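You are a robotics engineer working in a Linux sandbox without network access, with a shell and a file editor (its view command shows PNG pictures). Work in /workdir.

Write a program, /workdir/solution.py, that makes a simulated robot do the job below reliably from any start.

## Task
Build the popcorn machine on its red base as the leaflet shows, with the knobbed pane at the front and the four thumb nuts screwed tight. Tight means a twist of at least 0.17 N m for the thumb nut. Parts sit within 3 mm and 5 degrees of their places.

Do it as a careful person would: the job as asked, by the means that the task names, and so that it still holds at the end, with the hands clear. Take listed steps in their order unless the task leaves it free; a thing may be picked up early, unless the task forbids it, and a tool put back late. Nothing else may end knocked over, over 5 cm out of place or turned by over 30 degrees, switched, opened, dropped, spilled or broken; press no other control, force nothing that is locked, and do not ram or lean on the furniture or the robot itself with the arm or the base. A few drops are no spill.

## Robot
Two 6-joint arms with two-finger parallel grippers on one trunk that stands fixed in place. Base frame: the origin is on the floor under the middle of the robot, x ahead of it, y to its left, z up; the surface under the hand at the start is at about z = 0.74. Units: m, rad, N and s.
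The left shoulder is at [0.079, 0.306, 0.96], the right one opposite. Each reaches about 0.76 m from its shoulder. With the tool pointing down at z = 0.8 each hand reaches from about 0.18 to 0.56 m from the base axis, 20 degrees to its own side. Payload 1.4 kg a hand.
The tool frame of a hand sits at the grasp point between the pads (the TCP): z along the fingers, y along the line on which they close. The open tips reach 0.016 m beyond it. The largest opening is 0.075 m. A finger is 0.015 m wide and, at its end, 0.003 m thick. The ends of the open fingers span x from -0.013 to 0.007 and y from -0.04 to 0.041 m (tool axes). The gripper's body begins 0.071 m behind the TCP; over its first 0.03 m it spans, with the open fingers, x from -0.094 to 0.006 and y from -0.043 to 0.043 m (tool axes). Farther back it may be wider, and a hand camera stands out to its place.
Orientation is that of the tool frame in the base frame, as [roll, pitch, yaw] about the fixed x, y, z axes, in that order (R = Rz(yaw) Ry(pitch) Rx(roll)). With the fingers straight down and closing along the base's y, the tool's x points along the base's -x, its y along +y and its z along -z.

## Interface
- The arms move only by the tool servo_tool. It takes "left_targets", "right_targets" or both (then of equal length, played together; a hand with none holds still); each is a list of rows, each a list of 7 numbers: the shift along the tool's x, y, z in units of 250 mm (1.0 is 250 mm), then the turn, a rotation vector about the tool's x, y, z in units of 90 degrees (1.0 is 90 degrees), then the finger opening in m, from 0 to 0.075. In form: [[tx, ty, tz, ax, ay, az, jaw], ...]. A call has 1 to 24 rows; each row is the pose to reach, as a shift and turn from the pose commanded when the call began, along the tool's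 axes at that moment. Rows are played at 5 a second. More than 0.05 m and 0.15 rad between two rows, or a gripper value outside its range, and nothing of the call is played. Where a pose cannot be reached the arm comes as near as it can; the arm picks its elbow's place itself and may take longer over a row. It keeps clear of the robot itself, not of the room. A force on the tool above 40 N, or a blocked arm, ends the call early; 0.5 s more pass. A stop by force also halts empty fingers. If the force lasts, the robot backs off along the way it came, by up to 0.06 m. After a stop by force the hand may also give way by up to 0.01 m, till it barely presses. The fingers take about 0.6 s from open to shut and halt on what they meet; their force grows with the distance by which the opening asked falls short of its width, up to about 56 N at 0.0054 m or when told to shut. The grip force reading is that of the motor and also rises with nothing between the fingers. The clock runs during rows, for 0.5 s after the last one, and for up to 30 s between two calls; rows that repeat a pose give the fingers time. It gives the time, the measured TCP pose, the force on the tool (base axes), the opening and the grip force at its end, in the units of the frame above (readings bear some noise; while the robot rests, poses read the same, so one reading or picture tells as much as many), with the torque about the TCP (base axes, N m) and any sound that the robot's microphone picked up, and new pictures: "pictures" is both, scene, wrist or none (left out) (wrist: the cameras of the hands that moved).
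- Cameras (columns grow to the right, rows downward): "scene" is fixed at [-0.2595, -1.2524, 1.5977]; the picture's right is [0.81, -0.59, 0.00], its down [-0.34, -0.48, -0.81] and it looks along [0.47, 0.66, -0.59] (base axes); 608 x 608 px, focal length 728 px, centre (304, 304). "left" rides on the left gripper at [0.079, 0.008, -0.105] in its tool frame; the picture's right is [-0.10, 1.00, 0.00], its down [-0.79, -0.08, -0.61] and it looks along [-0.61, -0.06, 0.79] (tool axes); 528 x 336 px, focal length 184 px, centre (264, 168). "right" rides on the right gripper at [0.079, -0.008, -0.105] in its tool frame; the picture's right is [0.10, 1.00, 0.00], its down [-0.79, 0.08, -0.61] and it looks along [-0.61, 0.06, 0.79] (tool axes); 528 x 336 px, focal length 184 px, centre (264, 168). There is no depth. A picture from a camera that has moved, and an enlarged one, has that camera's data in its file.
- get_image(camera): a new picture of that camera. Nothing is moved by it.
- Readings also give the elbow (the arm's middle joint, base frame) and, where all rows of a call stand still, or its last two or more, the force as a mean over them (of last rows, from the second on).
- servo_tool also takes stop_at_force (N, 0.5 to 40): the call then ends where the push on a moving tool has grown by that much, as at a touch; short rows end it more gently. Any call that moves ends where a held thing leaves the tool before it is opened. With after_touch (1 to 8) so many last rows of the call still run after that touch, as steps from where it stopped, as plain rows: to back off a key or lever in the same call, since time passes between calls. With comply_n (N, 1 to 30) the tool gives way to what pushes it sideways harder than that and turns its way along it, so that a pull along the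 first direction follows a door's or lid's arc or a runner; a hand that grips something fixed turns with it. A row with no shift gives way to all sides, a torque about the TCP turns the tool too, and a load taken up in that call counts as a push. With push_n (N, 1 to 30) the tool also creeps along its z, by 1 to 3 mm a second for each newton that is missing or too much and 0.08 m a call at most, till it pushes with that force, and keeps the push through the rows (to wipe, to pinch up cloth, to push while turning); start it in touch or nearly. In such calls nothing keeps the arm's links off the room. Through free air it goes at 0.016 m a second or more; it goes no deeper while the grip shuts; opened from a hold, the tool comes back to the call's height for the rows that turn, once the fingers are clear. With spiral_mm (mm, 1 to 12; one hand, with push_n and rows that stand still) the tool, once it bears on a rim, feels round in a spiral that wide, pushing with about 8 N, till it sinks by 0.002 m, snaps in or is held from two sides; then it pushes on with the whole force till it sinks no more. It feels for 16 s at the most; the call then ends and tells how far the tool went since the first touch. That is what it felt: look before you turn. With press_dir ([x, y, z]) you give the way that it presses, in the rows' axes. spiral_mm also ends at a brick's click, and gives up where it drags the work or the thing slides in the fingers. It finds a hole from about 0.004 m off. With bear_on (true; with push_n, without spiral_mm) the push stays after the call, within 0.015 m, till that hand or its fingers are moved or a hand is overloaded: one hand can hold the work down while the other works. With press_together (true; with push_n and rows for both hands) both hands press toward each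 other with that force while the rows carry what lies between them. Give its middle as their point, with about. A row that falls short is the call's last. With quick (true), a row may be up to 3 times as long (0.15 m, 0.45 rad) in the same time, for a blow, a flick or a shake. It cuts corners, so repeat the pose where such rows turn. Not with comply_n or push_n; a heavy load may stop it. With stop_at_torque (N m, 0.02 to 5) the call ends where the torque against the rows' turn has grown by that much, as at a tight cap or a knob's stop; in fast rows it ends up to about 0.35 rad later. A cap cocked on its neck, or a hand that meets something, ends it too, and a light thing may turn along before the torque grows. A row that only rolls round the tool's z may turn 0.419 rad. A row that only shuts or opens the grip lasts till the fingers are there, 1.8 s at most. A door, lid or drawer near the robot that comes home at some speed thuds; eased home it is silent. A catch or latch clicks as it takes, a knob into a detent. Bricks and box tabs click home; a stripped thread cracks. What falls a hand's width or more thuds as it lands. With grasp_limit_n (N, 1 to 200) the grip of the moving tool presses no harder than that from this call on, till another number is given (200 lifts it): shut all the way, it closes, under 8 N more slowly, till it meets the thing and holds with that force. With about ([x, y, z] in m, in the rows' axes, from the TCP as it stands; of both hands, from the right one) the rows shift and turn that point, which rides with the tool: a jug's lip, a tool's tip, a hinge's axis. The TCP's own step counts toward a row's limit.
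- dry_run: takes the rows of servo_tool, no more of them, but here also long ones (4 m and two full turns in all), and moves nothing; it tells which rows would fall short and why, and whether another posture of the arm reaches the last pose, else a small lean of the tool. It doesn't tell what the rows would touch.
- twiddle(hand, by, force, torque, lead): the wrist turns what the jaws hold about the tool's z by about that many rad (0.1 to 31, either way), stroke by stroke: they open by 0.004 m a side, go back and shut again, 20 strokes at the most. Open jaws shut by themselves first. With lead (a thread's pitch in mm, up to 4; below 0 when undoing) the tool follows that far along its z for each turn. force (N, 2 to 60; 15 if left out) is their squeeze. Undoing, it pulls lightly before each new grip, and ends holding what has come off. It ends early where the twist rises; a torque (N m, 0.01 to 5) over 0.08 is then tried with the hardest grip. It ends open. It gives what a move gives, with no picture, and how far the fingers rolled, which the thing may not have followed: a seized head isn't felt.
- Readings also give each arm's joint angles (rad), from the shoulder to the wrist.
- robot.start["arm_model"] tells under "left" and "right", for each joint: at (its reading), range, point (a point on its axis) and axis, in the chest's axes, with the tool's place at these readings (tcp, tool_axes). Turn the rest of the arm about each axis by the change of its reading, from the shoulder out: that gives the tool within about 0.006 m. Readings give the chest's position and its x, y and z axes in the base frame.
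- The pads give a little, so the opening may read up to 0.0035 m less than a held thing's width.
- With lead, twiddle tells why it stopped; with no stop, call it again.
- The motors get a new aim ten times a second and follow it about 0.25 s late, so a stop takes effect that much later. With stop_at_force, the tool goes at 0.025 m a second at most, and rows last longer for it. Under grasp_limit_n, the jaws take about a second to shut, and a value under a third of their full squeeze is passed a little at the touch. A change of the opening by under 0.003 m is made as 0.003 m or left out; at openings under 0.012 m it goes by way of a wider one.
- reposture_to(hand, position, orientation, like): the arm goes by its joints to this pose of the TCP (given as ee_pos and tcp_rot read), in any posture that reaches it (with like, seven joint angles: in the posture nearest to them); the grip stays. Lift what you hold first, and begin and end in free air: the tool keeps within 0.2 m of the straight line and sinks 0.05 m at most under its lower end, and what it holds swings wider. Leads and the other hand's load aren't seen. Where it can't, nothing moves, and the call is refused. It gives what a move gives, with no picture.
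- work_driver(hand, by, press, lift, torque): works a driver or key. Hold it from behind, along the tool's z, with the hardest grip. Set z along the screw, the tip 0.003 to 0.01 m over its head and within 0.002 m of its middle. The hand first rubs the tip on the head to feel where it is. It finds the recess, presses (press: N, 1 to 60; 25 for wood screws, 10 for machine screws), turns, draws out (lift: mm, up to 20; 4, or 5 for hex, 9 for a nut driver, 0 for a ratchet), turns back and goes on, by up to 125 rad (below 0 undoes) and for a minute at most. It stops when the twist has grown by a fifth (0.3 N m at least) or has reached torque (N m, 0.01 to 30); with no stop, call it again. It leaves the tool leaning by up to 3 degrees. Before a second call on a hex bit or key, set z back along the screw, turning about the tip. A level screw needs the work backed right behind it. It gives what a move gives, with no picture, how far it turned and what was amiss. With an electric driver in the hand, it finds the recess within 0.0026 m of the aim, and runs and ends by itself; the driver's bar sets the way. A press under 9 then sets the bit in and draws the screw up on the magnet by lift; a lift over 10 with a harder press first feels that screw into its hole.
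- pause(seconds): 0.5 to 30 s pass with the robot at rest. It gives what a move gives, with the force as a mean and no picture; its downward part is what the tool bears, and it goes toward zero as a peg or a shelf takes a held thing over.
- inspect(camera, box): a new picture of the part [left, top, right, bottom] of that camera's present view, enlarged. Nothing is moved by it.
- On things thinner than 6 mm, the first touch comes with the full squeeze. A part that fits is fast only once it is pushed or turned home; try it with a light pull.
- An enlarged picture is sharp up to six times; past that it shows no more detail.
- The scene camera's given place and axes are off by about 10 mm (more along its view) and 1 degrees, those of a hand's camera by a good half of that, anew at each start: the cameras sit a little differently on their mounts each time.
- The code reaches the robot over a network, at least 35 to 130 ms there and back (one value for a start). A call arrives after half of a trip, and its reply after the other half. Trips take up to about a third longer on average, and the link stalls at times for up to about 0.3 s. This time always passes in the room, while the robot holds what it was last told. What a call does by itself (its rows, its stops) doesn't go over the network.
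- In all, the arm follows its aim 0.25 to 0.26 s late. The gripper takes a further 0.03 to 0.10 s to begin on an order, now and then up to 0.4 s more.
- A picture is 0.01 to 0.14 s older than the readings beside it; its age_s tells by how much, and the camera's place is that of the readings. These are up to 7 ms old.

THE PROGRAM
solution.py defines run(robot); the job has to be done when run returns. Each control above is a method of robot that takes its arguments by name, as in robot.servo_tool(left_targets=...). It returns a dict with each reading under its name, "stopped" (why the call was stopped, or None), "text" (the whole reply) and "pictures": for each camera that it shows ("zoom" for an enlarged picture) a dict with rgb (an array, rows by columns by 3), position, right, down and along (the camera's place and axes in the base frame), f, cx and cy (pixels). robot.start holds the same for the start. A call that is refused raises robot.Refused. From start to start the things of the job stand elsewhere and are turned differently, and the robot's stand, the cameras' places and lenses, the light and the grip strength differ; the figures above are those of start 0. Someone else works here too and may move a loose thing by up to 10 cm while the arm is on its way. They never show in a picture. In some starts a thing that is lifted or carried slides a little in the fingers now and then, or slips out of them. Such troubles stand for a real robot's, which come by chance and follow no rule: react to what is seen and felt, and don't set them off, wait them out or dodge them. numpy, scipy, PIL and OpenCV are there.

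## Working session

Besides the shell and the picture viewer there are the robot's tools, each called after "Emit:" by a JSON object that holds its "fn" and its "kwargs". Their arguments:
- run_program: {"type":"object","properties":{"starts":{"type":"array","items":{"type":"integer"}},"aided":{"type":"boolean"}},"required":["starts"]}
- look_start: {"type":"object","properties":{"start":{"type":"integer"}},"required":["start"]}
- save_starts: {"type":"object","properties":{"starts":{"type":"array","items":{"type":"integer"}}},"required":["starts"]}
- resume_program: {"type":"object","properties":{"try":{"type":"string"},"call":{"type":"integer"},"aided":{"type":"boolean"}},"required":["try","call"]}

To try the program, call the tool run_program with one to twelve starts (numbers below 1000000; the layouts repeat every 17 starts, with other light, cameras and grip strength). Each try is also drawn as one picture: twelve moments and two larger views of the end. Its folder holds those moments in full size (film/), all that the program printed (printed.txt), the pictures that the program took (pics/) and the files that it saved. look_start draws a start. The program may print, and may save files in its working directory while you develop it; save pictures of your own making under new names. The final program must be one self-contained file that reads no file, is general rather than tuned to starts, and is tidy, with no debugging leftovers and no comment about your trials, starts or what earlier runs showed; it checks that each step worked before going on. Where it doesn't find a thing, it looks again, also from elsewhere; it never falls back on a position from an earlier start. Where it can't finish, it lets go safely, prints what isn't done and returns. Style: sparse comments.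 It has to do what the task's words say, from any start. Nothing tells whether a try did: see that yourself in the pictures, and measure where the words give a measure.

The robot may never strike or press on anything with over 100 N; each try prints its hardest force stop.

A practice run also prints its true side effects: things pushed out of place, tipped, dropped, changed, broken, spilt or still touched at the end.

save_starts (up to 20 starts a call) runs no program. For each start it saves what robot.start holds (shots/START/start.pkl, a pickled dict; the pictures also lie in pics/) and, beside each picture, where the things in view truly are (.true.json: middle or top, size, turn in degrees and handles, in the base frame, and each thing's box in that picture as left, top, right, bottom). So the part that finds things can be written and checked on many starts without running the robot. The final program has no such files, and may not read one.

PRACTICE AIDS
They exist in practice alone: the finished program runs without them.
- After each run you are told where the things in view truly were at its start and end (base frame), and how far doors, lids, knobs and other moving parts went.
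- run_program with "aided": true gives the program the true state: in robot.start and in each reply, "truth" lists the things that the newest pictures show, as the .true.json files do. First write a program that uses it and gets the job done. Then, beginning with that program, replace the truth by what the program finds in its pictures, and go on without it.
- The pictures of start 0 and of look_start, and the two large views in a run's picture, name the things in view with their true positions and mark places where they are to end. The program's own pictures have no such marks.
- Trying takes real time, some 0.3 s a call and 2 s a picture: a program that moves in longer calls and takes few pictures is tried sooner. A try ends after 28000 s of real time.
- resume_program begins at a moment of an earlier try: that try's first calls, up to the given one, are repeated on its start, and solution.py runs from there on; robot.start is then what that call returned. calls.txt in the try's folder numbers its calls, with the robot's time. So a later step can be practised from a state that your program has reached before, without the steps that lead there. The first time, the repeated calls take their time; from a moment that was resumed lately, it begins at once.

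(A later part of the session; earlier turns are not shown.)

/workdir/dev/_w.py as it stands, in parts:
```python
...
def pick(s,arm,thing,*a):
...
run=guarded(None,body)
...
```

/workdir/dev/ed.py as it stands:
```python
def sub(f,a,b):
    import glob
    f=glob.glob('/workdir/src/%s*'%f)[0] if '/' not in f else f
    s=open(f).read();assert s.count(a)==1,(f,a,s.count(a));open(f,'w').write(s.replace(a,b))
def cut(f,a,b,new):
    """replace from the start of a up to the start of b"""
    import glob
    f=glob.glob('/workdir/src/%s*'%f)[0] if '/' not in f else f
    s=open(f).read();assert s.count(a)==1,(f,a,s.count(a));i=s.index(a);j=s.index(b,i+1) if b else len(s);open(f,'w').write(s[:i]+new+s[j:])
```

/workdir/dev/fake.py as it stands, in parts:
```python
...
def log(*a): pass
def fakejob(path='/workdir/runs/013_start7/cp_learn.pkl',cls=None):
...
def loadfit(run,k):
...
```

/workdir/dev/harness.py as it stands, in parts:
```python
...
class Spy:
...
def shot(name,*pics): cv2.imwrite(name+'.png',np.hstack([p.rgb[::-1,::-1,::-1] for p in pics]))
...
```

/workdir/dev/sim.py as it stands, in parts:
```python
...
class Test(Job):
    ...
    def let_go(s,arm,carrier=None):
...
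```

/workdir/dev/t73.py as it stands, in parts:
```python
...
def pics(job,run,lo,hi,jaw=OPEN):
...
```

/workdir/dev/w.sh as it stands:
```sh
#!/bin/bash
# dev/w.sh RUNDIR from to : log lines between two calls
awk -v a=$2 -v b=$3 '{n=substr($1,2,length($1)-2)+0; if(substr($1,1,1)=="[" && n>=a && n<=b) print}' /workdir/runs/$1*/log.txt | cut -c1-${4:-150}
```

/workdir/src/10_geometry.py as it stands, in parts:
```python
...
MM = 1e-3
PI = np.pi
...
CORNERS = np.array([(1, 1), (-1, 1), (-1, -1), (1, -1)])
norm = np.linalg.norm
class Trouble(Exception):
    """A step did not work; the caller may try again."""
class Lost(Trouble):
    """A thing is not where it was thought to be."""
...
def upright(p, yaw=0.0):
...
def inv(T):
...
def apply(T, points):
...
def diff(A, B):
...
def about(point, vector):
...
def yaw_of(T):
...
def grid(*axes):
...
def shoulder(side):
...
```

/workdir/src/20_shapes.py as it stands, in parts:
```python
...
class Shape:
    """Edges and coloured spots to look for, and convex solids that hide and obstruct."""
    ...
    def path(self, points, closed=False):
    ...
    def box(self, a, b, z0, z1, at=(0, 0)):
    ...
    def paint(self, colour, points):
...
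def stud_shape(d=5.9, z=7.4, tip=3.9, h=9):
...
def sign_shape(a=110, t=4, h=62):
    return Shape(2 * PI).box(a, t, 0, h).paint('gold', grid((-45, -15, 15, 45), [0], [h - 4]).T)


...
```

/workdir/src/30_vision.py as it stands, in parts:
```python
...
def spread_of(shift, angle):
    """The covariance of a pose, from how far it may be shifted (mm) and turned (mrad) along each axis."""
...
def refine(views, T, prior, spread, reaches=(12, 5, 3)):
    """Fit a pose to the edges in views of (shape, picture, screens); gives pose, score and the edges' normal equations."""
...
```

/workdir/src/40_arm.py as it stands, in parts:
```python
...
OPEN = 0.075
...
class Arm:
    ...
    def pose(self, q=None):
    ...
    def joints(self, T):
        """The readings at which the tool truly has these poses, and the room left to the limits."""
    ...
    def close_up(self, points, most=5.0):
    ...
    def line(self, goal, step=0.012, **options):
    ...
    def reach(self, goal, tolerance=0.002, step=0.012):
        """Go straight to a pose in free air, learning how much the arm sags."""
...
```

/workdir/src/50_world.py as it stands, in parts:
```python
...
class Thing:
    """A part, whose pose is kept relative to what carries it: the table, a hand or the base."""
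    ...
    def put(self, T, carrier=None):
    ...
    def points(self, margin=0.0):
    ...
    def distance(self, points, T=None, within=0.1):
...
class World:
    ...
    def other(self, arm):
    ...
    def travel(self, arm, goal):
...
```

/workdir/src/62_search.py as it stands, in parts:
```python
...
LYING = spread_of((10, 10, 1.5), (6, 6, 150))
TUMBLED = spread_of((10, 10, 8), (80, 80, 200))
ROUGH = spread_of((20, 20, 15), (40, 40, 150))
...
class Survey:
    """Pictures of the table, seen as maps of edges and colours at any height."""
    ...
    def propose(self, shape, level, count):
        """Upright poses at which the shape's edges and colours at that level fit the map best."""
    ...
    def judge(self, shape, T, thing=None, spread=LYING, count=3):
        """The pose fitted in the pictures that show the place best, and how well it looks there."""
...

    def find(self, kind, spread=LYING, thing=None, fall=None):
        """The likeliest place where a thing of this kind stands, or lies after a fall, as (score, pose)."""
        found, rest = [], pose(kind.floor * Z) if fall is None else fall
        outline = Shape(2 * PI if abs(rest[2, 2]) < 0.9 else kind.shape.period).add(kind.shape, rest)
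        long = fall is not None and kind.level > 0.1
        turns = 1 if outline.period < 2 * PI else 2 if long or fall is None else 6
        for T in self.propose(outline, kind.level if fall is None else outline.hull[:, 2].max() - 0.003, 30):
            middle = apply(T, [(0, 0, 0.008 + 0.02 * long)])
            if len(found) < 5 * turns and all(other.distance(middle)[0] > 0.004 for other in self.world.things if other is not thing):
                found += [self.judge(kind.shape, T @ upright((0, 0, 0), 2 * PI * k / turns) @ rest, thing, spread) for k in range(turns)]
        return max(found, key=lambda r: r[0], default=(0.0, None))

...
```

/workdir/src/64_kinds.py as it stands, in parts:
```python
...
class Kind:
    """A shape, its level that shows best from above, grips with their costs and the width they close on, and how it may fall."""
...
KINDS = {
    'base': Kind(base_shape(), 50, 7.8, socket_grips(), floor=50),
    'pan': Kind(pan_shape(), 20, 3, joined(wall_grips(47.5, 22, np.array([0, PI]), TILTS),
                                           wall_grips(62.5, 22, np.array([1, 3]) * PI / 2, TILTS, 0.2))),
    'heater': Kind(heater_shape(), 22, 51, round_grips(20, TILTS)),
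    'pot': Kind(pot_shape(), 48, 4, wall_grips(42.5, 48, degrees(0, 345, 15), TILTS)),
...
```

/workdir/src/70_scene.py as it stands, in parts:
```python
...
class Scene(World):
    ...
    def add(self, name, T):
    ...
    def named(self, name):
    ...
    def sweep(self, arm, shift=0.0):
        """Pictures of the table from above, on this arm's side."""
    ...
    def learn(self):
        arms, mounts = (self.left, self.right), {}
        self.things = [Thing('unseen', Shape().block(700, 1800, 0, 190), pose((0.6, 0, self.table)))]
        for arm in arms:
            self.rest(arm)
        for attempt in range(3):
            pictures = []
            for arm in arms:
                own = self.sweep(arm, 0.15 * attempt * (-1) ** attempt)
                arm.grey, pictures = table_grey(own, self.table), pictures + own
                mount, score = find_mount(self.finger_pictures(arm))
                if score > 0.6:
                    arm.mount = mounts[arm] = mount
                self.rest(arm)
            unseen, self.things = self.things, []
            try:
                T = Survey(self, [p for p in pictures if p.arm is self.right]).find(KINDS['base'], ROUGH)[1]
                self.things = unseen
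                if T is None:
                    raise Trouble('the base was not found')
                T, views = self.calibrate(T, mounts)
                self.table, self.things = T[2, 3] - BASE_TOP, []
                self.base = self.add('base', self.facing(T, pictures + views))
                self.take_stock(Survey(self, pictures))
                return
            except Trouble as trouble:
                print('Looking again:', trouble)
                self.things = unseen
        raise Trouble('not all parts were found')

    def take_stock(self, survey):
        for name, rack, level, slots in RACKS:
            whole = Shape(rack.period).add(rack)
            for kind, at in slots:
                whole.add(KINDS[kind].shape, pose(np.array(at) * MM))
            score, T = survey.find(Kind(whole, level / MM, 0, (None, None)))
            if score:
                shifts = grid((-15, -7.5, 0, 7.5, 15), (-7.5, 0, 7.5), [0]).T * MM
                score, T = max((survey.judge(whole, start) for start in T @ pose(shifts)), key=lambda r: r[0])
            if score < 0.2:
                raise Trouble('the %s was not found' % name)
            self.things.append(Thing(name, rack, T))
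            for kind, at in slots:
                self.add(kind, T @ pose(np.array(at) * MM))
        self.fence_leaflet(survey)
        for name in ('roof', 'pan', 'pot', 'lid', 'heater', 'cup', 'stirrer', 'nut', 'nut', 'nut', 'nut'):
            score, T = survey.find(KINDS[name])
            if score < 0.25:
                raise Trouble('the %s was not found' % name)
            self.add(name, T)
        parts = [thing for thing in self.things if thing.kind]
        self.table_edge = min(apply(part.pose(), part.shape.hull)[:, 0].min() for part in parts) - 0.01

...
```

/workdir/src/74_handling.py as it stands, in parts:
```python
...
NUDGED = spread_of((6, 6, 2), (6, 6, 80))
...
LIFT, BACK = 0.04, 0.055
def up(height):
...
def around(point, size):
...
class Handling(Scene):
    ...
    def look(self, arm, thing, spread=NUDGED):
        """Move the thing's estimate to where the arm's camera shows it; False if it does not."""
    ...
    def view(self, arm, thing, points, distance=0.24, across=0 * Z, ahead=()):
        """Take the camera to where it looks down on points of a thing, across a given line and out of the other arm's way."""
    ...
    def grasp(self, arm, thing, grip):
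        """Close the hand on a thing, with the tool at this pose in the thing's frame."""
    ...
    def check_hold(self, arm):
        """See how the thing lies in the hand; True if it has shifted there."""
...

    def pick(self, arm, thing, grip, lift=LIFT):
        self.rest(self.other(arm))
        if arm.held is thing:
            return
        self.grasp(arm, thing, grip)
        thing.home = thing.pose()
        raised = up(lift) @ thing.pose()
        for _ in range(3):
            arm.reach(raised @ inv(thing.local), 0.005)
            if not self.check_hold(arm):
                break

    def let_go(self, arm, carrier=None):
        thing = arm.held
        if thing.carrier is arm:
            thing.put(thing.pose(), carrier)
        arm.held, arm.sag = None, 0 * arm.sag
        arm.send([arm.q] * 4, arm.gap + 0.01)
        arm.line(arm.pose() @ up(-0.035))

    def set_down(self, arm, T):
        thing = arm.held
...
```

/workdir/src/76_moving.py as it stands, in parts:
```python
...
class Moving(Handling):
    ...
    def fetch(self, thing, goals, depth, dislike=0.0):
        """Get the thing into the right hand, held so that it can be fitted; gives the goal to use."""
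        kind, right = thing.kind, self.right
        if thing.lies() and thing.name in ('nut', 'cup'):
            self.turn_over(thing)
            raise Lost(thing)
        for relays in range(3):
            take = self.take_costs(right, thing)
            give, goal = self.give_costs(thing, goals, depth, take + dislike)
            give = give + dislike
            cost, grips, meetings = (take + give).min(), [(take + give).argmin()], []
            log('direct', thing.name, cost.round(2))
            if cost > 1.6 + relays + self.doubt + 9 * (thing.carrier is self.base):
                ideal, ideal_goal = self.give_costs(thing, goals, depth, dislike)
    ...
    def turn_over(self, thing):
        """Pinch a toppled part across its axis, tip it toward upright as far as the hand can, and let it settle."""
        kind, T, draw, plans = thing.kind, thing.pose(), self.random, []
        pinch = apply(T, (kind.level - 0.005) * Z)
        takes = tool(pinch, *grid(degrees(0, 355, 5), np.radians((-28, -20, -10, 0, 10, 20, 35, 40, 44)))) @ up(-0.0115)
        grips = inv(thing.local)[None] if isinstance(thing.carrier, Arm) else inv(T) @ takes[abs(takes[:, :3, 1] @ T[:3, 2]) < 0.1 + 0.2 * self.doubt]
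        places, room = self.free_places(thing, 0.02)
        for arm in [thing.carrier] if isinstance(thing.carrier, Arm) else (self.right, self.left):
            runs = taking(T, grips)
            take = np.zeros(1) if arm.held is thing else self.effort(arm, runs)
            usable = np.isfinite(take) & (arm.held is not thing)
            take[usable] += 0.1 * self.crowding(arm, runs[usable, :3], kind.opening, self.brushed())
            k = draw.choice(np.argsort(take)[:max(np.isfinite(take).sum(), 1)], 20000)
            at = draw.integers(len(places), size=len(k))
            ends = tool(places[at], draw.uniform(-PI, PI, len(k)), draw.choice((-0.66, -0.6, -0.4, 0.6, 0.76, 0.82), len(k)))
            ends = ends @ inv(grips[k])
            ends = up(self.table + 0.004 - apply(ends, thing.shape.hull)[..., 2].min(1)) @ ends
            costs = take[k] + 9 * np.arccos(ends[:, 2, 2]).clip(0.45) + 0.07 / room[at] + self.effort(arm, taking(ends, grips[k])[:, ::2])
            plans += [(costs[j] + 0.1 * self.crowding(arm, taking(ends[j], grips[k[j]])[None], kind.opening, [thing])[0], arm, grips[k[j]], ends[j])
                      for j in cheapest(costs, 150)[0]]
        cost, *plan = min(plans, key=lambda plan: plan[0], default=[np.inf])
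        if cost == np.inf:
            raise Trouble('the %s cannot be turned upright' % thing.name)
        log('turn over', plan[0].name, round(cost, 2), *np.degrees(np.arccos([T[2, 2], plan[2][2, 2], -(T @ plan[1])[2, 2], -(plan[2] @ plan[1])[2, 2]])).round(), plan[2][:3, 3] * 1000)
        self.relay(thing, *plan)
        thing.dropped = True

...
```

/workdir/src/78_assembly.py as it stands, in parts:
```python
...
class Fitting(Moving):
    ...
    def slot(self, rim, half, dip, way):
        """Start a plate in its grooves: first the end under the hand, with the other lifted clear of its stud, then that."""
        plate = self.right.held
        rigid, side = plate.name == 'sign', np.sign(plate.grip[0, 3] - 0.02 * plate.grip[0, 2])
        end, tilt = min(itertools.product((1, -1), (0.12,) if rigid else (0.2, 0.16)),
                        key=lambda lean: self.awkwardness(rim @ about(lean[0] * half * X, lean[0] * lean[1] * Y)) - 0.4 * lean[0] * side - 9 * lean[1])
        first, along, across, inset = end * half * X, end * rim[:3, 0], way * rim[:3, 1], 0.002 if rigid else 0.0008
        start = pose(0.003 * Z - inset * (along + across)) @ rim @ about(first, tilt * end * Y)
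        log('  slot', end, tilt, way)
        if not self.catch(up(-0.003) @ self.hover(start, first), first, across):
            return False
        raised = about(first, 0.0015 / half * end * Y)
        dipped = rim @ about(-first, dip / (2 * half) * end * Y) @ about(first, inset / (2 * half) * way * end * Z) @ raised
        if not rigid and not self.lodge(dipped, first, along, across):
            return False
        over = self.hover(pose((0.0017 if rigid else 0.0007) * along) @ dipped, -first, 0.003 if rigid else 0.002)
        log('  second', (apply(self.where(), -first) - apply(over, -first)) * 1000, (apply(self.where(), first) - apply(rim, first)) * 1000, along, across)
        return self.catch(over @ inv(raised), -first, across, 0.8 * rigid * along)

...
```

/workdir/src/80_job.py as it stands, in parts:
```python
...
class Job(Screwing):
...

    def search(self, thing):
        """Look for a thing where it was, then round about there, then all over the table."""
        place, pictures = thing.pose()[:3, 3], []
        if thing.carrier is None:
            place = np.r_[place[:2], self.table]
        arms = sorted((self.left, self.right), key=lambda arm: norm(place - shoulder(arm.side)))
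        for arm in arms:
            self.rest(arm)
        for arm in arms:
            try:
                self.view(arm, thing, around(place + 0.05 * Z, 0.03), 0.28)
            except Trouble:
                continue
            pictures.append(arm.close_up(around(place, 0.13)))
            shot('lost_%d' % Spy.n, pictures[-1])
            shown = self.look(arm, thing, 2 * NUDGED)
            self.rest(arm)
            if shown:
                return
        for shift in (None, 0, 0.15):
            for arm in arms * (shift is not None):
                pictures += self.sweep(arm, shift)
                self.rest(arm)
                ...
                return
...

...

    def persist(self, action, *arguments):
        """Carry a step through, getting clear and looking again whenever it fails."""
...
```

```bash
cd /workdir && python - <<'E'
import sys;sys.path.insert(0,'dev')
from ed import *
sub('20',"""    return Shape(2 * PI).box(a, t, 0, h).paint('gold', grid((-45, -15, 15, 45), [0], [h - 4]).T)
""","""    shape = Shape(2 * PI).box(a, t, 0, h)
    for y, frame in itertools.product((-t / 2, t / 2), ((51, 18.95), (49.1, 17.1))):
        shape.path(np.insert(CORNERS * frame + (0, 38.8), 1, y, axis=1), True)
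    return shape.paint('gold', grid((-45, -15, 15, 45), [0], [h - 2]).T)
""")
sub('78',"""        first, along, across, inset = end * half * X, end * rim[:3, 0], way * rim[:3, 1], 0.002 if rigid else 0.0008
        start = pose(0.003 * Z - inset * (along + across))""","""        first, along, across, inset = end * half * X, end * rim[:3, 0], way * rim[:3, 1], 0.002 if rigid else 0.0008
        start = pose(0.003 * Z - inset * (along + across) - 0.003 * rigid * along)""")
E
grep -n "CORNERS =" src/*.py; grep -n "fit .* sign/" runs/034_start31/log.txt | head -40; dev/w.sh 034_start30 1480 1700 | grep -A32 "slot" | grep -v "fit\|leans" | tail -42
```

```text
src/10_geometry.py:15:CORNERS = np.array([(1, 1), (-1, 1), (-1, -1), (1, -1)])
1728:[1984]    fit 1984_833 sign/l 0.82 1.00 [-3.5 -0.4 -1.8  3.  -4.3  1.1]
1731:[1998]    fit 1998_834 sign/r 0.69 0.80 [  0.5   1.5   1.8  -0.5  10.9 -14.4]
1736:[2016]    fit 2016_837 sign/l 0.67 0.98 [-3.3 -0.  -1.3  1.3  1.7 -0.9]
1741:[2021]    fit 2021_840 sign/l 0.78 0.99 [ 0.5 -1.7 -1.9 -5.7  0.4  2.5]
1748:[2026]    fit 2026_843 sign/l 0.76 1.00 [ 1.5 -2.5 -1.1 -2.2  3.5  1.9]
1754:[2031]    fit 2031_846 sign/l 0.82 1.00 [ 1.6 -1.4 -0.5 -3.2  1.   4.7]
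1760:[2036]    fit 2036_849 sign/l 0.80 1.00 [ 1.6 -0.6 -0.1  0.8  1.6  5.6]
1766:[2041]    fit 2041_852 sign/l 0.84 1.00 [ 1.3  0.1 -0.4  2.3  2.   6.8]
1778:[2052]    fit 2052_855 sign/l 0.79 1.00 [ 1.1  0.2 -0.2 -0.1  2.1  6.9]
1793:[2067]    fit 2067_858 sign/l 0.82 1.00 [0.7 0.1 0.  1.2 3.6 6.5]
1799:[2072]    fit 2072_861 sign/l 0.83 0.99 [ 1.3  0.5 -0.1  1.4  0.9  7.9]
1811:[2083]    fit 2083_864 sign/l 0.82 1.00 [ 1.3 -0.1 -0.1 -0.3  1.6  7.8]
1828:[2102]    fit 2102_867 sign/l 0.73 1.00 [-3.9  2.4  3.1  9.6  1.   3.3]
1833:[2107]    fit 2107_870 sign/l 0.80 0.99 [-0.1 -0.2 -0.7 -4.7 -2.1  1.2]
1840:[2112]    fit 2112_873 sign/l 0.78 0.99 [ 0.2 -1.5 -1.1 -1.7  2.2 -0.7]
1848:[2121]    fit 2121_876 sign/l 0.81 1.00 [ 2.2 -1.  -6.3  1.9  0.6  1.7]
1854:[2128]    fit 2128_879 sign/l 0.83 1.00 [ 1.   0.5 -2.6  0.2  1.1  6.2]
1860:[2133]    fit 2133_882 sign/l 0.78 1.00 [ 1.  -0.2 -0.4  0.   1.   4.9]
1873:[2144]    fit 2144_885 sign/l 0.83 0.99 [ 1.5 -0.1  6.  -4.  -2.8  7.6]
1879:[2149]    fit 2149_888 sign/l 0.77 0.99 [ 0.6  0.3  1.4 -0.   1.7  5.4]
1894:[2163]    fit 2163_891 sign/l 0.72 0.99 [ 1.   0.3 -0.1  2.3  2.1  6.6]
1906:[2174]    fit 2174_894 sign/l 0.75 1.00 [ 0.5  0.5  0.7 -1.3  1.7  6.5]
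1922:[2192]    fit 2192_897 sign/l 0.74 0.99 [-2.   3.1  2.   4.   2.3  1.2]
1927:[2197]    fit 2197_900 sign/l 0.77 1.00 [-2.   1.6 -1.3  6.1  8.7 -3.5]
1934:[2202]    fit 2202_903 sign/l 0.80 1.00 [ 1.3 -2.8  0.3 -1.9  1.8 -1.9]
1940:[2207]    fit 2207_906 sign/l 0.80 1.00 [ 1.6 -1.6 -0.6 -2.2 -0.7  1.4]
1946:[2212]    fit 2212_909 sign/l 0.81 1.00 [ 0.9 -0.7 -0.9  0.1  2.5  3.3]
1958:[2223]    fit 2223_912 sign/l 0.83 1.00 [ 0.5 -0.5 -0.5 -2.   2.   3.3]
1973:[2239]    fit 2239_915 sign/l 0.85 1.00 [ 1.1  0.6 -0.   0.2 -0.8  7.1]
1979:[2244]    fit 2244_918 sign/l 0.82 1.00 [ 0.5 -0.3  0.1  2.4  1.8  2.3]
1993:[2257]    fit 2257_921 sign/l 0.81 1.00 [ 1.1 -0.1 -0.4  1.3  0.4  5. ]
2009:[2274]    fit 2274_924 sign/l 0.75 0.99 [-2.9  3.3  3.4  7.1  5.2  0.2]
2014:[2279]    fit 2279_927 sign/l 0.76 1.00 [-0.8  0.2 -1.   1.6  3.8 -1.8]
2021:[2284]    fit 2284_930 sign/l 0.80 1.00 [ 1.2 -2.2 -0.6 -4.6  1.7  0.2]
2027:[2289]    fit 2289_933 sign/l 0.78 1.00 [ 1.  -1.3 -0.4 -1.4  1.6  1.7]
2033:[2294]    fit 2294_936 sign/l 0.82 1.00 [ 1.  -0.4 -0.3  0.7  1.6  4.3]
2046:[2306]    fit 2306_939 sign/l 0.83 1.00 [ 0.9 -0.8 -0.8 -0.3  3.5  3.1]
2061:[2320]    fit 2320_942 sign/l 0.78 1.00 [0.8 0.  0.1 0.1 1.6 5.4]
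2072:[2332]    fit 2332_945 sign/l 0.80 1.00 [ 1.5  0.4 -0.7  2.3  0.1  7.8]
2078:[2340]    fit 2340_948 sign/l 0.81 1.00 [ 1.2  0.4  0.3 -3.8 -1.7  7.8]
[1577]   slot -1 0.12 1
[1582]    sight [-0.1  0.6 -0.4  0.8  1.8  0.3] [ 0.8  0.9  0.1  1.   4.2 -0.9] [ 2.5  0.6  4.4  0.5 -2.2  1.4]
[1582] hover [ 0.7 -0.3  0.9  4.7  2.  -8.9]
[1583]   catch 0.0 1.6 [-1.4  1.6 -3.6] [1.1 0.2 0.5]
[1590]    sight [-0.4 -0.4 -0.2 -0.1  0.1  0. ] [-0.5 -0.6 -4.5  3.2 -3.8 -1.3] [ 3.6  1.5  4.7 -1.7  0.1  0.8]
[1590] hover [  0.9   0.1  -1.2 -10.   -7.7  -0.6]
[1590]   second [ 0.9  0.1 -1.2] [-0.5  0.1 -7. ] [-1. -0. -0.] [0. 1. 0.]
[1591]   catch 0.0 -0.4 [ 0.7 -0.4 -5.7] [-0.5 -0.3 -1.1]
[1592]   sunk 0 [-1.1 -0.5 -4.6  3.   8.  -8.4]
[1593]   sunk 1 [-1.8 -1.6 -4.7 -1.8 10.  -7.4]
[1599]    sight [-0.4  0.  -0.2  0.7  0.4 -0.1] [ 0.2  0.7 -0.6  3.  -3.4 -0.5] [3.5 2.2 4.9 2.4 0.2 0.4]
[1599] PLACED sign [-0.8 -0.9 -5.2 -2.2  5.6 -7.8] 1.03
[1601] view right 0.2 0.4 0.5 0.0
[1602] view left 0.31 0.98 0.5 0.0
[1608]    sight [-0.9 -0.1  1.4 -1.9  2.8  0.1] [ 0.  -0.5  0.2  6.4  0.4  4.1] [ 3.3  1.6  4.   1.8 -8.6  0.5]
[1608] PLACED sign [-0.8 -1.7 -6.4  3.  -1.2 -3.8] 1.29
--
[1631]   slot -1 0.12 1
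[1636]    sight [-0.1 -0.2 -0.4 -0.1 -0.2  0.1] [ 0.2  0.6 -0.1  3.9 -0.3 -0.2] [ 4.   1.6  3.3  0.6  0.3 -0.5]
[1636] hover [ 0.6  0.5  1.5  2.4  2.3 -0.4]
[1637]   catch 0.0 0.6 [-0.2  0.6 -2.9] [ 0.9  0.3 -0.6]
[1638]   catch 0.3 2.0 [-0.6  2.  -7.6] [ 0.2  0.3 -0.7]
[1643]    sight [-0.2  0.7 -0.5 -1.3 -0.   0.2] [-0.8 -0.1 -1.7  2.3  0.3  1.1] [ 4.8  1.6  4.7 -3.9 -2.8 -1.7]
[1643] hover [  1.2   0.4  -1.6   5.  -15.3   3.8]
[1643]   second [ 1.2  0.4 -1.6] [-0.2  0.2 -8.3] [-1. -0. -0.] [0. 1. 0.]
[1644]   catch 0.0 0.7 [ 0.6  0.7 -2.7] [-0.5 -0.8 -1.3]
[1645]   catch 0.3 0.5 [ 0.8  0.5 -2.7] [-0.1 -0.7 -3.5]
[1646]   catch 0.6 -0.1 [ 0.5 -0.1 -2.9] [-0.2  0.2 -4.5]
[1647]   catch 0.9 0.2 [ 0.1  0.2 -4.3] [-0.9 -0.  -4.1]
[1648]   sunk 0 [-0.9  0.2 -0.   2.6  1.1 -2.2]
[1649]   sunk 1 [-1.2 -0.1 -0.8  5.4  7.4 -3.6]
[1655]    sight [-0.3 -0.5  0.9  1.   0.2  0.1] [ 1.4 -1.7 -1.1 21.6 -4.5  2.2] [ 4.6  2.5  4.1 -0.9 -0.5  0.1]
[1655] PLACED sign [-0.5 -1.5 -2.8 19.3 -8.5 -1.4] 0.57
[1657] CHECKPOINT 19 time 2975
[1658] TRUTH 19 [('pan', [0.0, 1.0, 6.0], 0), ('heater', [2.0, 1.0, 10.0], 0), ('pot', [1.0, 0.0, 45.0], 0), ('stirrer', [9.0, -1.0, 42.0], 0), ('lid'
[1659] END wall 5345 cpu 346 sim 2979
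```

```bash
cd /workdir && cat > dev/t75.py <<'E'
import sys;sys.path.insert(0,'/workdir/dev')
from fake import *
import re
np.set_printoptions(precision=1,suppress=True)
new=KINDS['sign'].shape;old=Shape(2*PI).box(110,4,0,62)
for run,lo,hi in(('034_start31',2110,2165),('034_start30',1570,1660),('034_start23',0,9999)):
    L=[l.split() for l in open('/workdir/runs/%s/log.txt'%run) if re.search(r'fit \S+ sign/',l)]
    for l in [l for l in L if lo<=int(l[2][:4])<=hi][:14]:
        name,T,prior,score,views=loadfit(run,l[2].split('_')[1]);out=[]
        for sh in(old,new):
            v=[(sh,p,s) for _,p,s in views]
            r=[refine(v,T@up(d*MM),T@up(d*MM),spread_of(2,15)) for d in(-6,-3,0,3,6)]
            out.append(' '.join('%+.1f:%.2f'%((inv(T)@x[0])[2,3]*1000,x[1]) for x in r))
        print(run[-2:],l[2],name,'|',out[0],'|',out[1])
E
python dev/t75.py
```

```text
31 2112_873 sign/l | -6.1:0.69 -5.8:0.69 -0.2:0.80 +0.1:0.79 +0.3:0.77 | -0.5:0.83 -0.3:0.82 -0.1:0.82 +0.1:0.82 +0.4:0.81
31 2121_876 sign/l | -0.4:0.80 -0.2:0.80 +0.0:0.80 +0.2:0.81 +6.0:0.72 | -2.1:0.40 -0.2:0.45 +5.6:0.78 +5.8:0.79 +6.0:0.78
31 2128_879 sign/l | -0.3:0.83 -0.1:0.82 +0.1:0.81 +0.2:0.81 +5.9:0.73 | -2.0:0.39 -0.2:0.45 +5.6:0.80 +5.8:0.81 +6.0:0.81
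31 2133_882 sign/l | -0.3:0.79 -0.2:0.78 +0.0:0.77 +0.2:0.76 +5.9:0.77 | -2.1:0.39 -0.2:0.47 +5.6:0.80 +5.8:0.80 +5.9:0.80
31 2144_885 sign/l | -5.9:0.57 -0.2:0.82 +0.0:0.82 +0.3:0.83 +0.5:0.82 | -0.4:0.83 -0.2:0.83 +0.1:0.84 +0.3:0.84 +0.6:0.83
31 2149_888 sign/l | -5.9:0.65 -5.7:0.64 +0.1:0.76 +0.3:0.75 +0.6:0.74 | -0.4:0.78 -0.1:0.78 +0.1:0.78 +0.4:0.79 +0.6:0.80
31 2163_891 sign/l | -5.8:0.60 -5.6:0.61 +0.0:0.73 +0.3:0.72 +0.6:0.71 | -0.4:0.76 -0.2:0.77 +0.1:0.78 +0.3:0.77 +0.5:0.78
30 1571_561 sign/l | -6.0:0.27 -0.0:0.87 -0.0:0.87 -0.0:0.88 +2.0:0.38 | -3.9:0.43 +0.0:0.92 +0.1:0.92 +0.1:0.92 +6.2:0.33
30 1577_564 sign/l | -4.0:0.39 -0.1:0.88 -0.1:0.88 -0.0:0.88 +1.4:0.36 | -4.0:0.39 -0.1:0.91 -0.0:0.92 -0.0:0.92 +6.1:0.32
30 1582_567 sign/l | -6.6:0.50 -4.0:0.51 -0.1:0.86 -0.1:0.87 -0.1:0.85 | -4.1:0.45 -0.1:0.91 -0.1:0.92 -0.0:0.92 +6.1:0.32
30 1590_570 sign/l | -2.2:0.69 -2.1:0.70 -0.0:0.70 +0.4:0.61 +4.5:0.84 | -4.6:0.27 +0.1:0.55 +2.3:0.64 +4.3:0.89 +4.4:0.89
30 1599_573 sign/l | -2.1:0.70 -2.0:0.72 +0.0:0.75 -0.0:0.74 +5.1:0.76 | -2.2:0.59 -2.1:0.60 -0.1:0.54 +4.8:0.75 +4.9:0.84
30 1606_575 sign/r | -5.4:0.76 -4.6:0.73 -0.3:0.76 +0.4:0.71 +4.3:0.54 | -4.0:0.41 -0.5:0.53 +1.4:0.63 +3.5:0.73 +6.8:0.58
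30 1608_577 sign/l | -7.3:0.35 -1.1:0.52 -0.7:0.50 +1.9:0.43 +5.9:0.50 | -1.9:0.44 -1.3:0.44 -1.0:0.45 +4.6:0.54 +5.4:0.62
30 1613_578 sign/r | -3.8:0.67 -2.2:0.66 -0.1:0.61 +1.0:0.63 +5.8:0.66 | -3.0:0.53 -1.8:0.50 +2.7:0.65 +4.5:0.64 +5.6:0.68
30 1626_581 sign/l | -4.3:0.38 -0.0:0.89 -0.0:0.89 -0.0:0.89 +2.3:0.35 | -1.9:0.57 +0.0:0.92 +0.1:0.92 +0.1:0.92 +2.0:0.54
30 1631_584 sign/l | -4.4:0.45 -0.1:0.84 -0.1:0.85 -0.0:0.85 -0.0:0.85 | -2.0:0.54 -0.0:0.89 -0.0:0.89 +0.0:0.90 +2.0:0.50
30 1636_587 sign/l | -6.5:0.55 -4.6:0.54 -0.2:0.81 -0.1:0.81 -0.1:0.81 | -4.4:0.41 -0.3:0.90 -0.2:0.90 -0.2:0.89 -0.2:0.90
30 1643_590 sign/l | -3.9:0.77 -3.9:0.73 -0.1:0.69 +0.3:0.74 +2.8:0.54 | -3.6:0.52 -1.4:0.66 +0.4:0.85 +0.5:0.84 +0.5:0.79
30 1655_593 sign/l | -3.8:0.69 -1.8:0.70 -0.3:0.58 +2.4:0.73 +2.4:0.74 | -4.6:0.43 -4.0:0.43 +2.6:0.87 +2.6:0.88 +2.6:0.87
23 1663_654 sign/r | -9.2:0.82 -4.3:0.84 +0.1:0.72 +3.6:0.42 +4.7:0.51 | -5.1:0.66 -2.2:0.75 +0.1:0.44 +4.2:0.29 +4.6:0.29
23 1677_657 sign/l | -4.4:0.35 -0.3:0.86 -0.2:0.77 -0.2:0.76 +2.7:0.19 | -4.3:0.32 -0.2:0.80 -0.1:0.82 -0.1:0.83 +6.1:0.33
23 1683_660 sign/l | -8.9:0.43 -0.3:0.86 -0.2:0.86 -0.1:0.86 +6.0:0.29 | -4.3:0.36 -0.2:0.87 -0.1:0.88 +0.0:0.87 +6.2:0.37
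23 1688_663 sign/l | -6.8:0.60 -4.8:0.58 -0.4:0.79 -0.3:0.78 +1.9:0.45 | -4.8:0.39 -0.4:0.86 -0.4:0.85 -0.3:0.85 +5.9:0.42
23 1699_666 sign/l | -5.5:0.60 -4.4:0.66 +0.0:0.71 +0.2:0.75 +0.7:0.64 | -0.2:0.82 -0.1:0.82 +0.1:0.82 +0.3:0.81 +0.5:0.79
23 1710_669 sign/l | -5.6:0.70 -5.4:0.70 -0.2:0.84 +0.0:0.84 +5.1:0.40 | -5.7:0.51 -0.3:0.88 -0.2:0.89 +0.0:0.88 +4.1:0.29
```

```bash
cd /workdir && for s in 25 37 38 35 29; do echo == $s; grep -n "TEST\|locate\|TROUBLE\|turn over" runs/034_start$s/log.txt | cut -d: -f2- | cut -c1-210 | awk '/TEST TIP$|TEST DROP/{f=1} f||/locate/' | head -12; ls runs/034_start$s | grep "cp_trouble\|lost_\|posture_" | head -30 | tr '\n' ' '; echo; done
```

```text
== 25
[172] locate pot [(np.float64(0.68), array([-43.5, -58.6,  -1.4]))]
[1280] TEST TIP
[1280] turn over right 16.07 0.0 82.0 44.0 38.0 [ 244.3 -627.4  754.3]
[1313] locate nut [(np.float64(0.15), array([12.4,  7.8, -0. ])), (np.float64(0.0), array([ 268.6, -169.6,    7.1])), (np.float64(0.17), array([13.2,  7.3, 15.3]))]
[1347] locate nut [(np.float64(0.18), array([14.1,  7. , -0. ])), (np.float64(0.0), array([ 491.5, -148.9,   10.2])), (np.float64(0.19), array([14.3,  5.7, 16.5]))]
[1379] locate nut [(np.float64(0.17), array([12.4,  7.8, -0. ])), (np.float64(0.02), array([131.5, 843.6,  15.8])), (np.float64(0.2), array([13.2,  6.3, 16.6]))]
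[1379] TEST TIP failed the nut was not found again
[1379] TEST TIP
[1379] turn over right 16.26 0.0 82.0 44.0 38.0 [ 366.8 -638.1  754.1]
[1383] TEST TIP failed the nut is not where it was
[1389] TROUBLE the nut is not where it was persist>install>fetch>pick>pick>grasp:1503
[1400] locate nut [(np.float64(0.15), array([11.3,  6.6,  0. ])), (np.float64(0.0), array([141. , -67.5,  12.3])), (np.float64(0.23), array([11.8,  6.2, 16.5]))]
cp_trouble_0161.pkl cp_trouble_1389.pkl cp_trouble_1466.pkl cp_trouble_1541.pkl cp_trouble_1616.pkl cp_trouble_1691.pkl cp_trouble_1766.pkl cp_trouble_1841.pkl cp_trouble_1916.pkl lost_1305.png lost_1310.png lost_1392.png lost_1397.png lost_1468.png lost_1473.png lost_1543.png lost_1548.png lost_1618.png lost_1623.png lost_164.png lost_169.png lost_1693.png lost_1698.png lost_1768.png lost_1773.png lost_1843.png lost_1848.png 
== 37
[1274] TEST TIP
[1274] turn over right 16.07 0.0 82.0 44.0 38.0 [ 268.6 -617.4  754.5]
[1275] TEST TIP failed the right arm was stopped on its way
[1278] TEST TIP
[1278] turn over right 16.19 0.0 82.0 44.0 38.0 [ 201.1 -583.1  754.5]
[1312] locate nut [(np.float64(0.09), array([14.6, -7.3, -0. ])), (np.float64(0.0), array([ -27. , -195.5,   13.8])), (np.float64(0.07), array([17.5, -9.4, 17.4]))]
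[1346] locate nut [(np.float64(0.09), array([14.6, -7.3, -0. ])), (np.float64(0.0), array([  -3. , -192.8,   17.8])), (np.float64(0.08), array([14.6, -7.7, 16.5]))]
[1378] locate nut [(np.float64(0.11), array([14.6, -7.3, -0. ])), (np.float64(0.0), array([ -12.8, -192.6,   10.8])), (np.float64(0.09), array([14.6, -7.7, 16.5]))]
[1378] TEST TIP failed the nut was not found again
[1383] TROUBLE the nut is not where it was persist>install>fetch>pick>pick>grasp:1503
[1394] locate nut [(np.float64(0.09), array([14.2, -8.4, -0. ])), (np.float64(0.0), array([249.6, -36.2,  11.6])), (np.float64(0.0), array([268.8, -42. ,  16.4]))]
[1427] locate nut [(np.float64(0.08), array([14.2, -8.4, -0. ])), (np.float64(0.01), array([274. , 236.9,  11.8])), (np.float64(0.1), array([13.7, -7.4, 18. ]))]
cp_trouble_0173.pkl cp_trouble_0249.pkl cp_trouble_0435.pkl cp_trouble_0711.pkl cp_trouble_1017.pkl cp_trouble_1076.pkl cp_trouble_1383.pkl cp_trouble_1460.pkl cp_trouble_1535.pkl cp_trouble_1610.pkl cp_trouble_1685.pkl cp_trouble_1760.pkl cp_trouble_1835.pkl cp_trouble_1910.pkl cp_trouble_1916.pkl cp_trouble_1993.pkl cp_trouble_2068.pkl cp_trouble_2143.pkl cp_trouble_2218.pkl cp_trouble_2293.pkl cp_trouble_2368.pkl cp_trouble_2443.pkl cp_trouble_2450.pkl cp_trouble_2527.pkl cp_trouble_2602.pkl cp_trouble_2677.pkl cp_trouble_2752.pkl cp_trouble_2827.pkl cp_trouble_2902.pkl cp_trouble_2977.pkl 
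== 38
[1641] TEST TIP
[1641] turn over right 16.48 0.0 82.0 44.0 38.0 [ 334.1 -691.4  765.7]
[1671] locate cup [(np.float64(0.18), array([ 7.9, 10.8,  0.4])), (np.float64(0.51), array([-6.8, -1.6, 18.2])), (np.float64(0.13), array([295.4, 131.4,  25.1]))]
[1673] locate cup [(np.float64(0.08), array([ 11.5,  17.6, -18.4])), (np.float64(0.58), array([-0.7,  0.6,  0.9])), (np.float64(0.18), array([39.5, 43. , 25.5]))]
[1673] TEST TIPPED 0.38
[1674] turn over right 4.72 67.0 9.0 28.0 47.0 [ 444.8 -702.2  745.3]
[1693] TROUBLE the cup is not where it was persist>install>fetch:1612
[1701] locate cup [(np.float64(0.72), array([1.1, 1.7, 0.6])), (np.float64(0.09), array([-28.2,  19.3,  22. ])), (np.float64(0.05), array([ 54.8, -41.3,  34.1]))]
[1715] TROUBLE the cup is not where it was persist>install>seat>approach>travel>glide>send>send:747
[1729] locate cup [(np.float64(0.32), array([276.8, 309.1,   0.1])), (np.float64(0.23), array([275.3, 288.5,  21.3])), (np.float64(0.31), array([246.5, 303.5,  38.9]))]
[1731] locate cup [(np.float64(0.1), array([ 6.1, -1.2, -0.1])), (np.float64(0.13), array([  5. , -85.4,  18.2])), (np.float64(0.42), array([22.4, 85.4, 31.6]))]
[1732] TROUBLE the cup cannot be turned upright persist>install>fetch>turn_over:1712
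cp_trouble_1159.pkl cp_trouble_1693.pkl cp_trouble_1715.pkl cp_trouble_1732.pkl cp_trouble_1733.pkl cp_trouble_1734.pkl cp_trouble_1735.pkl cp_trouble_1736.pkl cp_trouble_1737.pkl lost_1663.png lost_1668.png lost_1697.png lost_1721.png lost_1726.png posture_1673.png posture_1701.png posture_1731.png 
== 35
[1027] TEST TIP
[1027] turn over right 16.42 0.0 82.0 44.0 38.0 [ 382.6 -704.5  753.2]
[1059] locate nut [(np.float64(0.19), array([9.1, 9.2, 0.1])), (np.float64(0.23), array([ 0.4,  7.2, 18. ])), (np.float64(0.17), array([ 5.1, 11.9, 18.9]))]
[1093] locate nut [(np.float64(0.21), array([9.6, 8.8, 0. ])), (np.float64(0.19), array([-6. ,  6.6, 15.5])), (np.float64(0.28), array([ 7.9,  9.3, 20.3]))]
[1095] locate nut [(np.float64(0.07), array([ -4.6,  -2.9, -19.7])), (np.float64(0.36), array([-9.1, -4.7, -2.8])), (np.float64(0.11), array([-0.8, -3.9, -4.2]))]
[1095] TEST TIPPED 0.01
[1110] TROUBLE the nut is not where it was persist>install>start_nut>approach>travel>glide>send>send:747
[1121] locate nut [(np.float64(0.57), array([ 2.9,  1.1, -2.1])), (np.float64(0.1), array([ 9.1, -0.9,  5.1])), (np.float64(0.36), array([ 2.9,  1.2, 16.2]))]
[1519] turn over right 4.9 90.0 15.0 28.0 47.0 [ 422.5 -702.1  744.2]
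[1542] TROUBLE the nut is not where it was persist>install>fetch:1612
[1551] locate nut [(np.float64(0.7), array([-0.7,  0. , -1.7])), (np.float64(0.13), array([-5.6, -4. , 10.3])), (np.float64(0.47), array([-1. ,  0.4, 17. ]))]
cp_trouble_0178.pkl cp_trouble_0662.pkl cp_trouble_1110.pkl cp_trouble_1542.pkl lost_1051.png lost_1056.png lost_1116.png lost_1547.png lost_181.png lost_186.png lost_668.png posture_1095.png posture_1121.png posture_1551.png 
== 29
[574] locate post [(np.float64(0.01), array([-56.8, -26.8,  -0.3])), (np.float64(0.55), array([-83.8, 163. ,  12. ]))]
cp_trouble_0559.pkl cp_trouble_0596.pkl cp_trouble_0603.pkl cp_trouble_0610.pkl cp_trouble_0617.pkl cp_trouble_0624.pkl cp_trouble_0631.pkl cp_trouble_0638.pkl lost_566.png lost_571.png 
```

```bash
cd /workdir && python - <<'E'
import sys;sys.path.insert(0,'dev')
from ed import *
cut('62',"    def find(self",None,'''    def find(self, kind, spread=LYING, thing=None, fall=None, hints=(), avoid=()):
        """The likeliest place where a thing of this kind stands, or lies after a fall, as (score, pose)."""
        found, rest = [], pose(kind.floor * Z) if fall is None else fall
        outline = Shape(2 * PI if abs(rest[2, 2]) < 0.9 else kind.shape.period).add(kind.shape, rest)
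        long = fall is not None and kind.level > 0.1
        turns = 1 if outline.period < 2 * PI else 2 if long or fall is None else 6
        for T in [*hints, *self.propose(outline, kind.level if fall is None else outline.hull[:, 2].max() - 0.003, 30)]:
            middle = apply(T, [(0, 0, 0.008 + 0.02 * long)])
            if len(found) < 5 * turns and all(other.distance(middle)[0] > 0.004 for other in (*self.world.things, *avoid) if other is not thing):
                found += [self.judge(kind.shape, T @ upright((0, 0, 0), 2 * PI * k / turns) @ rest, thing, spread) for k in range(turns)]
        return max(found, key=lambda r: r[0], default=(0.0, np.eye(4)))

    def locate(self, thing, avoid=()):
        """Where and how a thing most likely is, as (score, pose)."""
        found = [self.find(thing.kind, thing=thing, avoid=avoid)]
        hints = upright((*found[0][1][:2, 3], self.world.table), np.array([0, PI / 6])) if thing.kind.level < 0.1 else ()
        found += [self.find(thing.kind, TUMBLED, thing, fall, hints, avoid) for fall in thing.kind.falls]
        log('locate', thing.name, [(round(score, 2), diff(T, thing.pose())[:3] * 1000) for score, T in found])
        # A nut that is upside down shows all the edges of an upright one, and more.
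        score, T = max(found, key=lambda r: r[0] * (1.2 if r[1][2, 2] < -0.9 else 1))
        if thing.name == 'post' and T[2, 2] < 0.5:
            stud, ends = stud_shape(z=15.4, h=17), (T, T @ about(thing.kind.level / 2 * Z, PI * X))
            T = max(ends, key=lambda end: self.judge(stud, end @ pose(thing.kind.level * Z), thing, spread_of(1.5, 10))[0])
        return score, T
''')
sub('70',"""                T = Survey(self, [p for p in pictures if p.arm is self.right]).find(KINDS['base'], ROUGH)[1]
                self.things = unseen
                if T is None:""","""                score, T = Survey(self, [p for p in pictures if p.arm is self.right]).find(KINDS['base'], ROUGH)
                self.things = unseen
                if not score:""")
sub('70',"""            score, T = survey.find(Kind(whole, level / MM, 0, (None, None)))
            if score:
                shifts = grid((-15, -7.5, 0, 7.5, 15), (-7.5, 0, 7.5), [0]).T * MM
                score, T = max((survey.judge(whole, start) for start in T @ pose(shifts)), key=lambda r: r[0])
""","""            rough = survey.find(Kind(whole, level / MM, 0, (None, None)))[1]
            starts = rough @ pose(grid((-15, -7.5, 0, 7.5, 15), (-7.5, 0, 7.5), [0]).T * MM)
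            score, T = max((survey.judge(whole, start) for start in starts), key=lambda r: r[0])
""")
sub('76',"""            raise Trouble('the %s cannot be turned upright' % thing.name)""","""            raise Lost(thing)""")
cut('80',"    def search(self","    def persist(self",'''    def nearest_first(self, place):
        return sorted((self.left, self.right), key=lambda arm: norm(place - shoulder(arm.side)))

    def confirm(self, thing, T):
        """Take a close look at a loose thing that may be at T, and see how it lies; False if it is not there."""
        before = thing.carrier, thing.local
        thing.put(T)
        for arm in self.nearest_first(T[:3, 3]):
            try:
                self.view(arm, thing, thing.points()[::6], 0.16 if thing.kind.falls else 0.22)
            except Trouble:
                continue
            picture = arm.close_up(thing.points(0.025))
            shot('posture_%d' % Spy.n, picture)
            score, seen_at = Survey(self, [picture]).locate(thing)
            if score > 0.25 and thing.distance(apply(seen_at, thing.shape.hull)).min() < 0.005:
                thing.put(seen_at)
                return True
            self.rest(arm)
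            break
        thing.carrier, thing.local = before
        return False

    def search(self, thing):
        """Look for a thing where it was, then round about there, then all over the table."""
        place, pictures, wrong = thing.pose()[:3, 3], [], []
        if thing.carrier is None:
            place = np.r_[place[:2], self.table]
        arms = self.nearest_first(place)
        for arm in arms:
            self.rest(arm)
            arm.jaw = arm.jaw if arm.held else OPEN
        for arm in arms:
            try:
                self.view(arm, thing, around(place + 0.05 * Z, 0.03), 0.28)
            except Trouble:
                continue
            pictures.append(arm.close_up(around(place, 0.13)))
            shot('lost_%d' % Spy.n, pictures[-1])
            shown = self.look(arm, thing, 2 * NUDGED)
            self.rest(arm)
            if shown and (thing.carrier or not thing.kind.falls or self.confirm(thing, thing.pose())):
                return
        for shift in (None, 0, 0.15):
            for arm in arms * (shift is not None):
                pictures += self.sweep(arm, shift)
                self.rest(arm)
            for _ in range(2):
                score, T = Survey(self, pictures).locate(thing, wrong)
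                if score < (0.07 if thing.kind.falls else 0.2):
                    break
                if self.confirm(thing, T):
                    return
                wrong.append(Thing('wrong place', thing.shape, T))
        raise Trouble('the %s was not found again' % thing.name)

    def refind(self, thing):
        if isinstance(thing.carrier, Arm):
            self.travel(thing.carrier, thing.carrier.joints(up(0.02) @ thing.carrier.pose())[0])
            return
        if thing.dropped:
            below = upright((*thing.pose()[:2, 3], self.table + thing.kind.floor), yaw_of(thing.pose()))
            thing.local, thing.dropped = thing.home if norm((below - thing.home)[:2, 3]) < 0.02 else below, False
        self.search(thing)

''')
cut('74',"    def pick(self","    def let_go(self",'''    def pick(self, arm, thing, grip, lift=LIFT):
        """Grasp a thing and lift it; where it sticks fast, it is let go again."""
        self.rest(self.other(arm))
        if arm.held is thing:
            return
        carrier = thing.carrier
        self.grasp(arm, thing, grip)
        thing.home = thing.pose()
        for _ in range(3):
            try:
                arm.reach(up(lift) @ thing.home @ inv(thing.local), 0.005)
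            except Trouble:
                if not arm.held or (thing.pose() - thing.home)[2, 3] > 0.025:
                    raise
                arm.line(thing.home @ inv(thing.local), 0.004)
                self.let_go(arm, carrier)
                raise Lost(thing)
            if not self.check_hold(arm):
                break

''')
E
cat > dev/t76.py <<'E'
from t73 import *
import fake
fake.log=lambda *a:print('    ',*a[2:])
def t(run,cp,lo,hi,name,near=None):
    job=fakejob('/workdir/runs/%s/cp_%s.pkl'%(run,cp));P=pics(job,run,lo,hi)
    th=[x for x in job.named(name) if not x.fitted]
    th=min(th,key=lambda x:norm(x.pose()[:2,3]-near)) if near is not None else th[0]
    t0=time.time();print(run,[(p.n,round(p.f)) for p in P][:6],th.pose()[:3,3]*1000);s,T=Survey(job,P).locate(th);print('  ->',round(s,2),T[:3,3]*1000,T[:3,2].round(2)*100,'%.0fs'%(time.time()-t0))
t('034_start25','trouble_1389',1392,1392,'nut',(.244,-.627))
t('034_start25','trouble_1389',1393,1393,'nut',(.244,-.627))
t('034_start25','trouble_1389',1390,1400,'nut',(.244,-.627))
t('034_start25','trouble_1389',1390,1432,'nut',(.244,-.627))
t('034_start37','trouble_1383',1384,1394,'nut',(.2,-.583))
t('034_start37','trouble_1383',1384,1427,'nut',(.2,-.583))
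t('034_start29','trouble_0559',560,574,'post')
E
cd dev; python t76.py; grep -n "class Lost" -A6 ../src/*.py; dev/w.sh 034_start29 555 600 2>/dev/null; ./w.sh 034_start29 555 600
```

```text
034_start25 [] [ 245.4 -627.7  738.7]
../src/10_geometry.py:23:class Lost(Trouble):
../src/10_geometry.py-24-    """A thing is not where it was thought to be."""
../src/10_geometry.py-25-
../src/10_geometry.py-26-    def __init__(self, thing):
../src/10_geometry.py-27-        super().__init__('the %s is not where it was' % thing.name)
../src/10_geometry.py-28-        self.thing = thing
../src/10_geometry.py-29-
[557]    fit 0557_164 post/l 0.73 0.78 [ 0.8 -0.9  0.5 -0.4 -3.6  0.8]
[558]   ! servo_tool {'stopped': 'stopped in row 24 (left hand): the held thing left the tool; the commanded pose is now the measured one', 'heard': '
[559] CHECKPOINT trouble_0559 time 870
[559] TROUBLE the post is not where it was persist>install>fetch>relay>set_down>travel>glide>send>send:747
[564] view right 0.26 0.52 0.0 0.0
[567]    fit 0567_165 post/r 0.00 0.17 [ -8.5   0.6   1.9  -0.2 -16.5  76. ]
[568] view left 0.25 0.59 0.0 0.0
[572]    fit 0572_166 post/l 0.00 0.00 [   6.5   -5.3    1.7   -4.6    0.1 -113.4]
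[574] locate post [(np.float64(0.01), array([-56.8, -26.8,  -0.3])), (np.float64(0.55), array([-83.8, 163. ,  12. ]))]
[574] direct post 5.19
[574] relay post right 3.58 [ 495.5 -196.5  738.4] [ 0.   8.2 64.8] [-0.  -0.9 -0.5]
[579]    fit 0579_167 post/r 0.62 0.72 [ -2.1   1.    2.4  -2.1  -0.5 -27.2]
[583]    fit 0583_168 post/r 0.84 0.67 [ 0.7 -0.8  0.8 -0.3  0.1 -3.2]
[585] gap post 19.8
[588]    fit 0588_169 post/r 0.91 0.95 [-0.7  0.9  0.6 -5.  -4.3  3.1]
[591]    fit 0591_170 post/r 0.73 0.98 [  0.2   0.2   0.2  -0.4 -10.   -0.5]
[595]   HELD [-4.8 -1.2 -7.  -6.9 29.7 -2.2] [10.   0.8 25.9 17.   3.3  1.5] [16.  18.1 34.4 47.2 11.4  3.3] 3
[596] CHECKPOINT trouble_0596 time 942
[596] TROUBLE the right arm is held back persist>install>fetch>relay>set_down>reach:792
[596] direct post 2.67
[596] relay post right 0.97 [ 502.2 -180.4  738.4] [ 0.   8.2 64.8] [-0.  -0.9 -0.5]
[598]    fit 0598_171 post/r 0.73 0.98 [ 0.4  0.4 -0.1  0.9 -6.8  0.4]Traceback (most recent call last):
  File "/workdir/dev/t76.py", line 9, in <module>
    t('034_start25','trouble_1389',1392,1392,'nut',(.244,-.627))
    ~^^^^^^^^^^^^^^^^^^^^^^^^^^^^^^^^^^^^^^^^^^^^^^^^^^^^^^^^^^^
  File "/workdir/dev/t76.py", line 8, in t
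    t0=time.time();print(run,[(p.n,round(p.f)) for p in P][:6],th.pose()[:3,3]*1000);s,T=Survey(job,P).locate(th);print('  ->',round(s,2),T[:3,3]*1000,T[:3,2].round(2)*100,'%.0fs'%(time.time()-t0))
                                                                                         ~~~~~~~~~~~~~~~~~~~~^^^^
  File "/workdir/src/62_search.py", line 95, in locate
    found = [self.find(thing.kind, thing=thing, avoid=avoid)]
             ~~~~~~~~~^^^^^^^^^^^^^^^^^^^^^^^^^^^^^^^^^^^^^^
  File "/workdir/src/62_search.py", line 87, in find
    for T in [*hints, *self.propose(outline, kind.level if fall is None else outline.hull[:, 2].max() - 0.003, 30)]:
                       ~~~~~~~~~~~~^^^^^^^^^^^^^^^^^^^^^^^^^^^^^^^^^^^^^^^^^^^^^^^^^^^^^^^^^^^^^^^^^^^^^^^^^^^^^^^
  File "/workdir/src/62_search.py", line 52, in propose
    R, kernel = turn(2, yaw), np.zeros((2 * half + 1, 2 * half + 1, layers.shape[2]), np.float32)
                                                                    ~~~~~~~~~~~~^^^
IndexError: tuple index out of range
```

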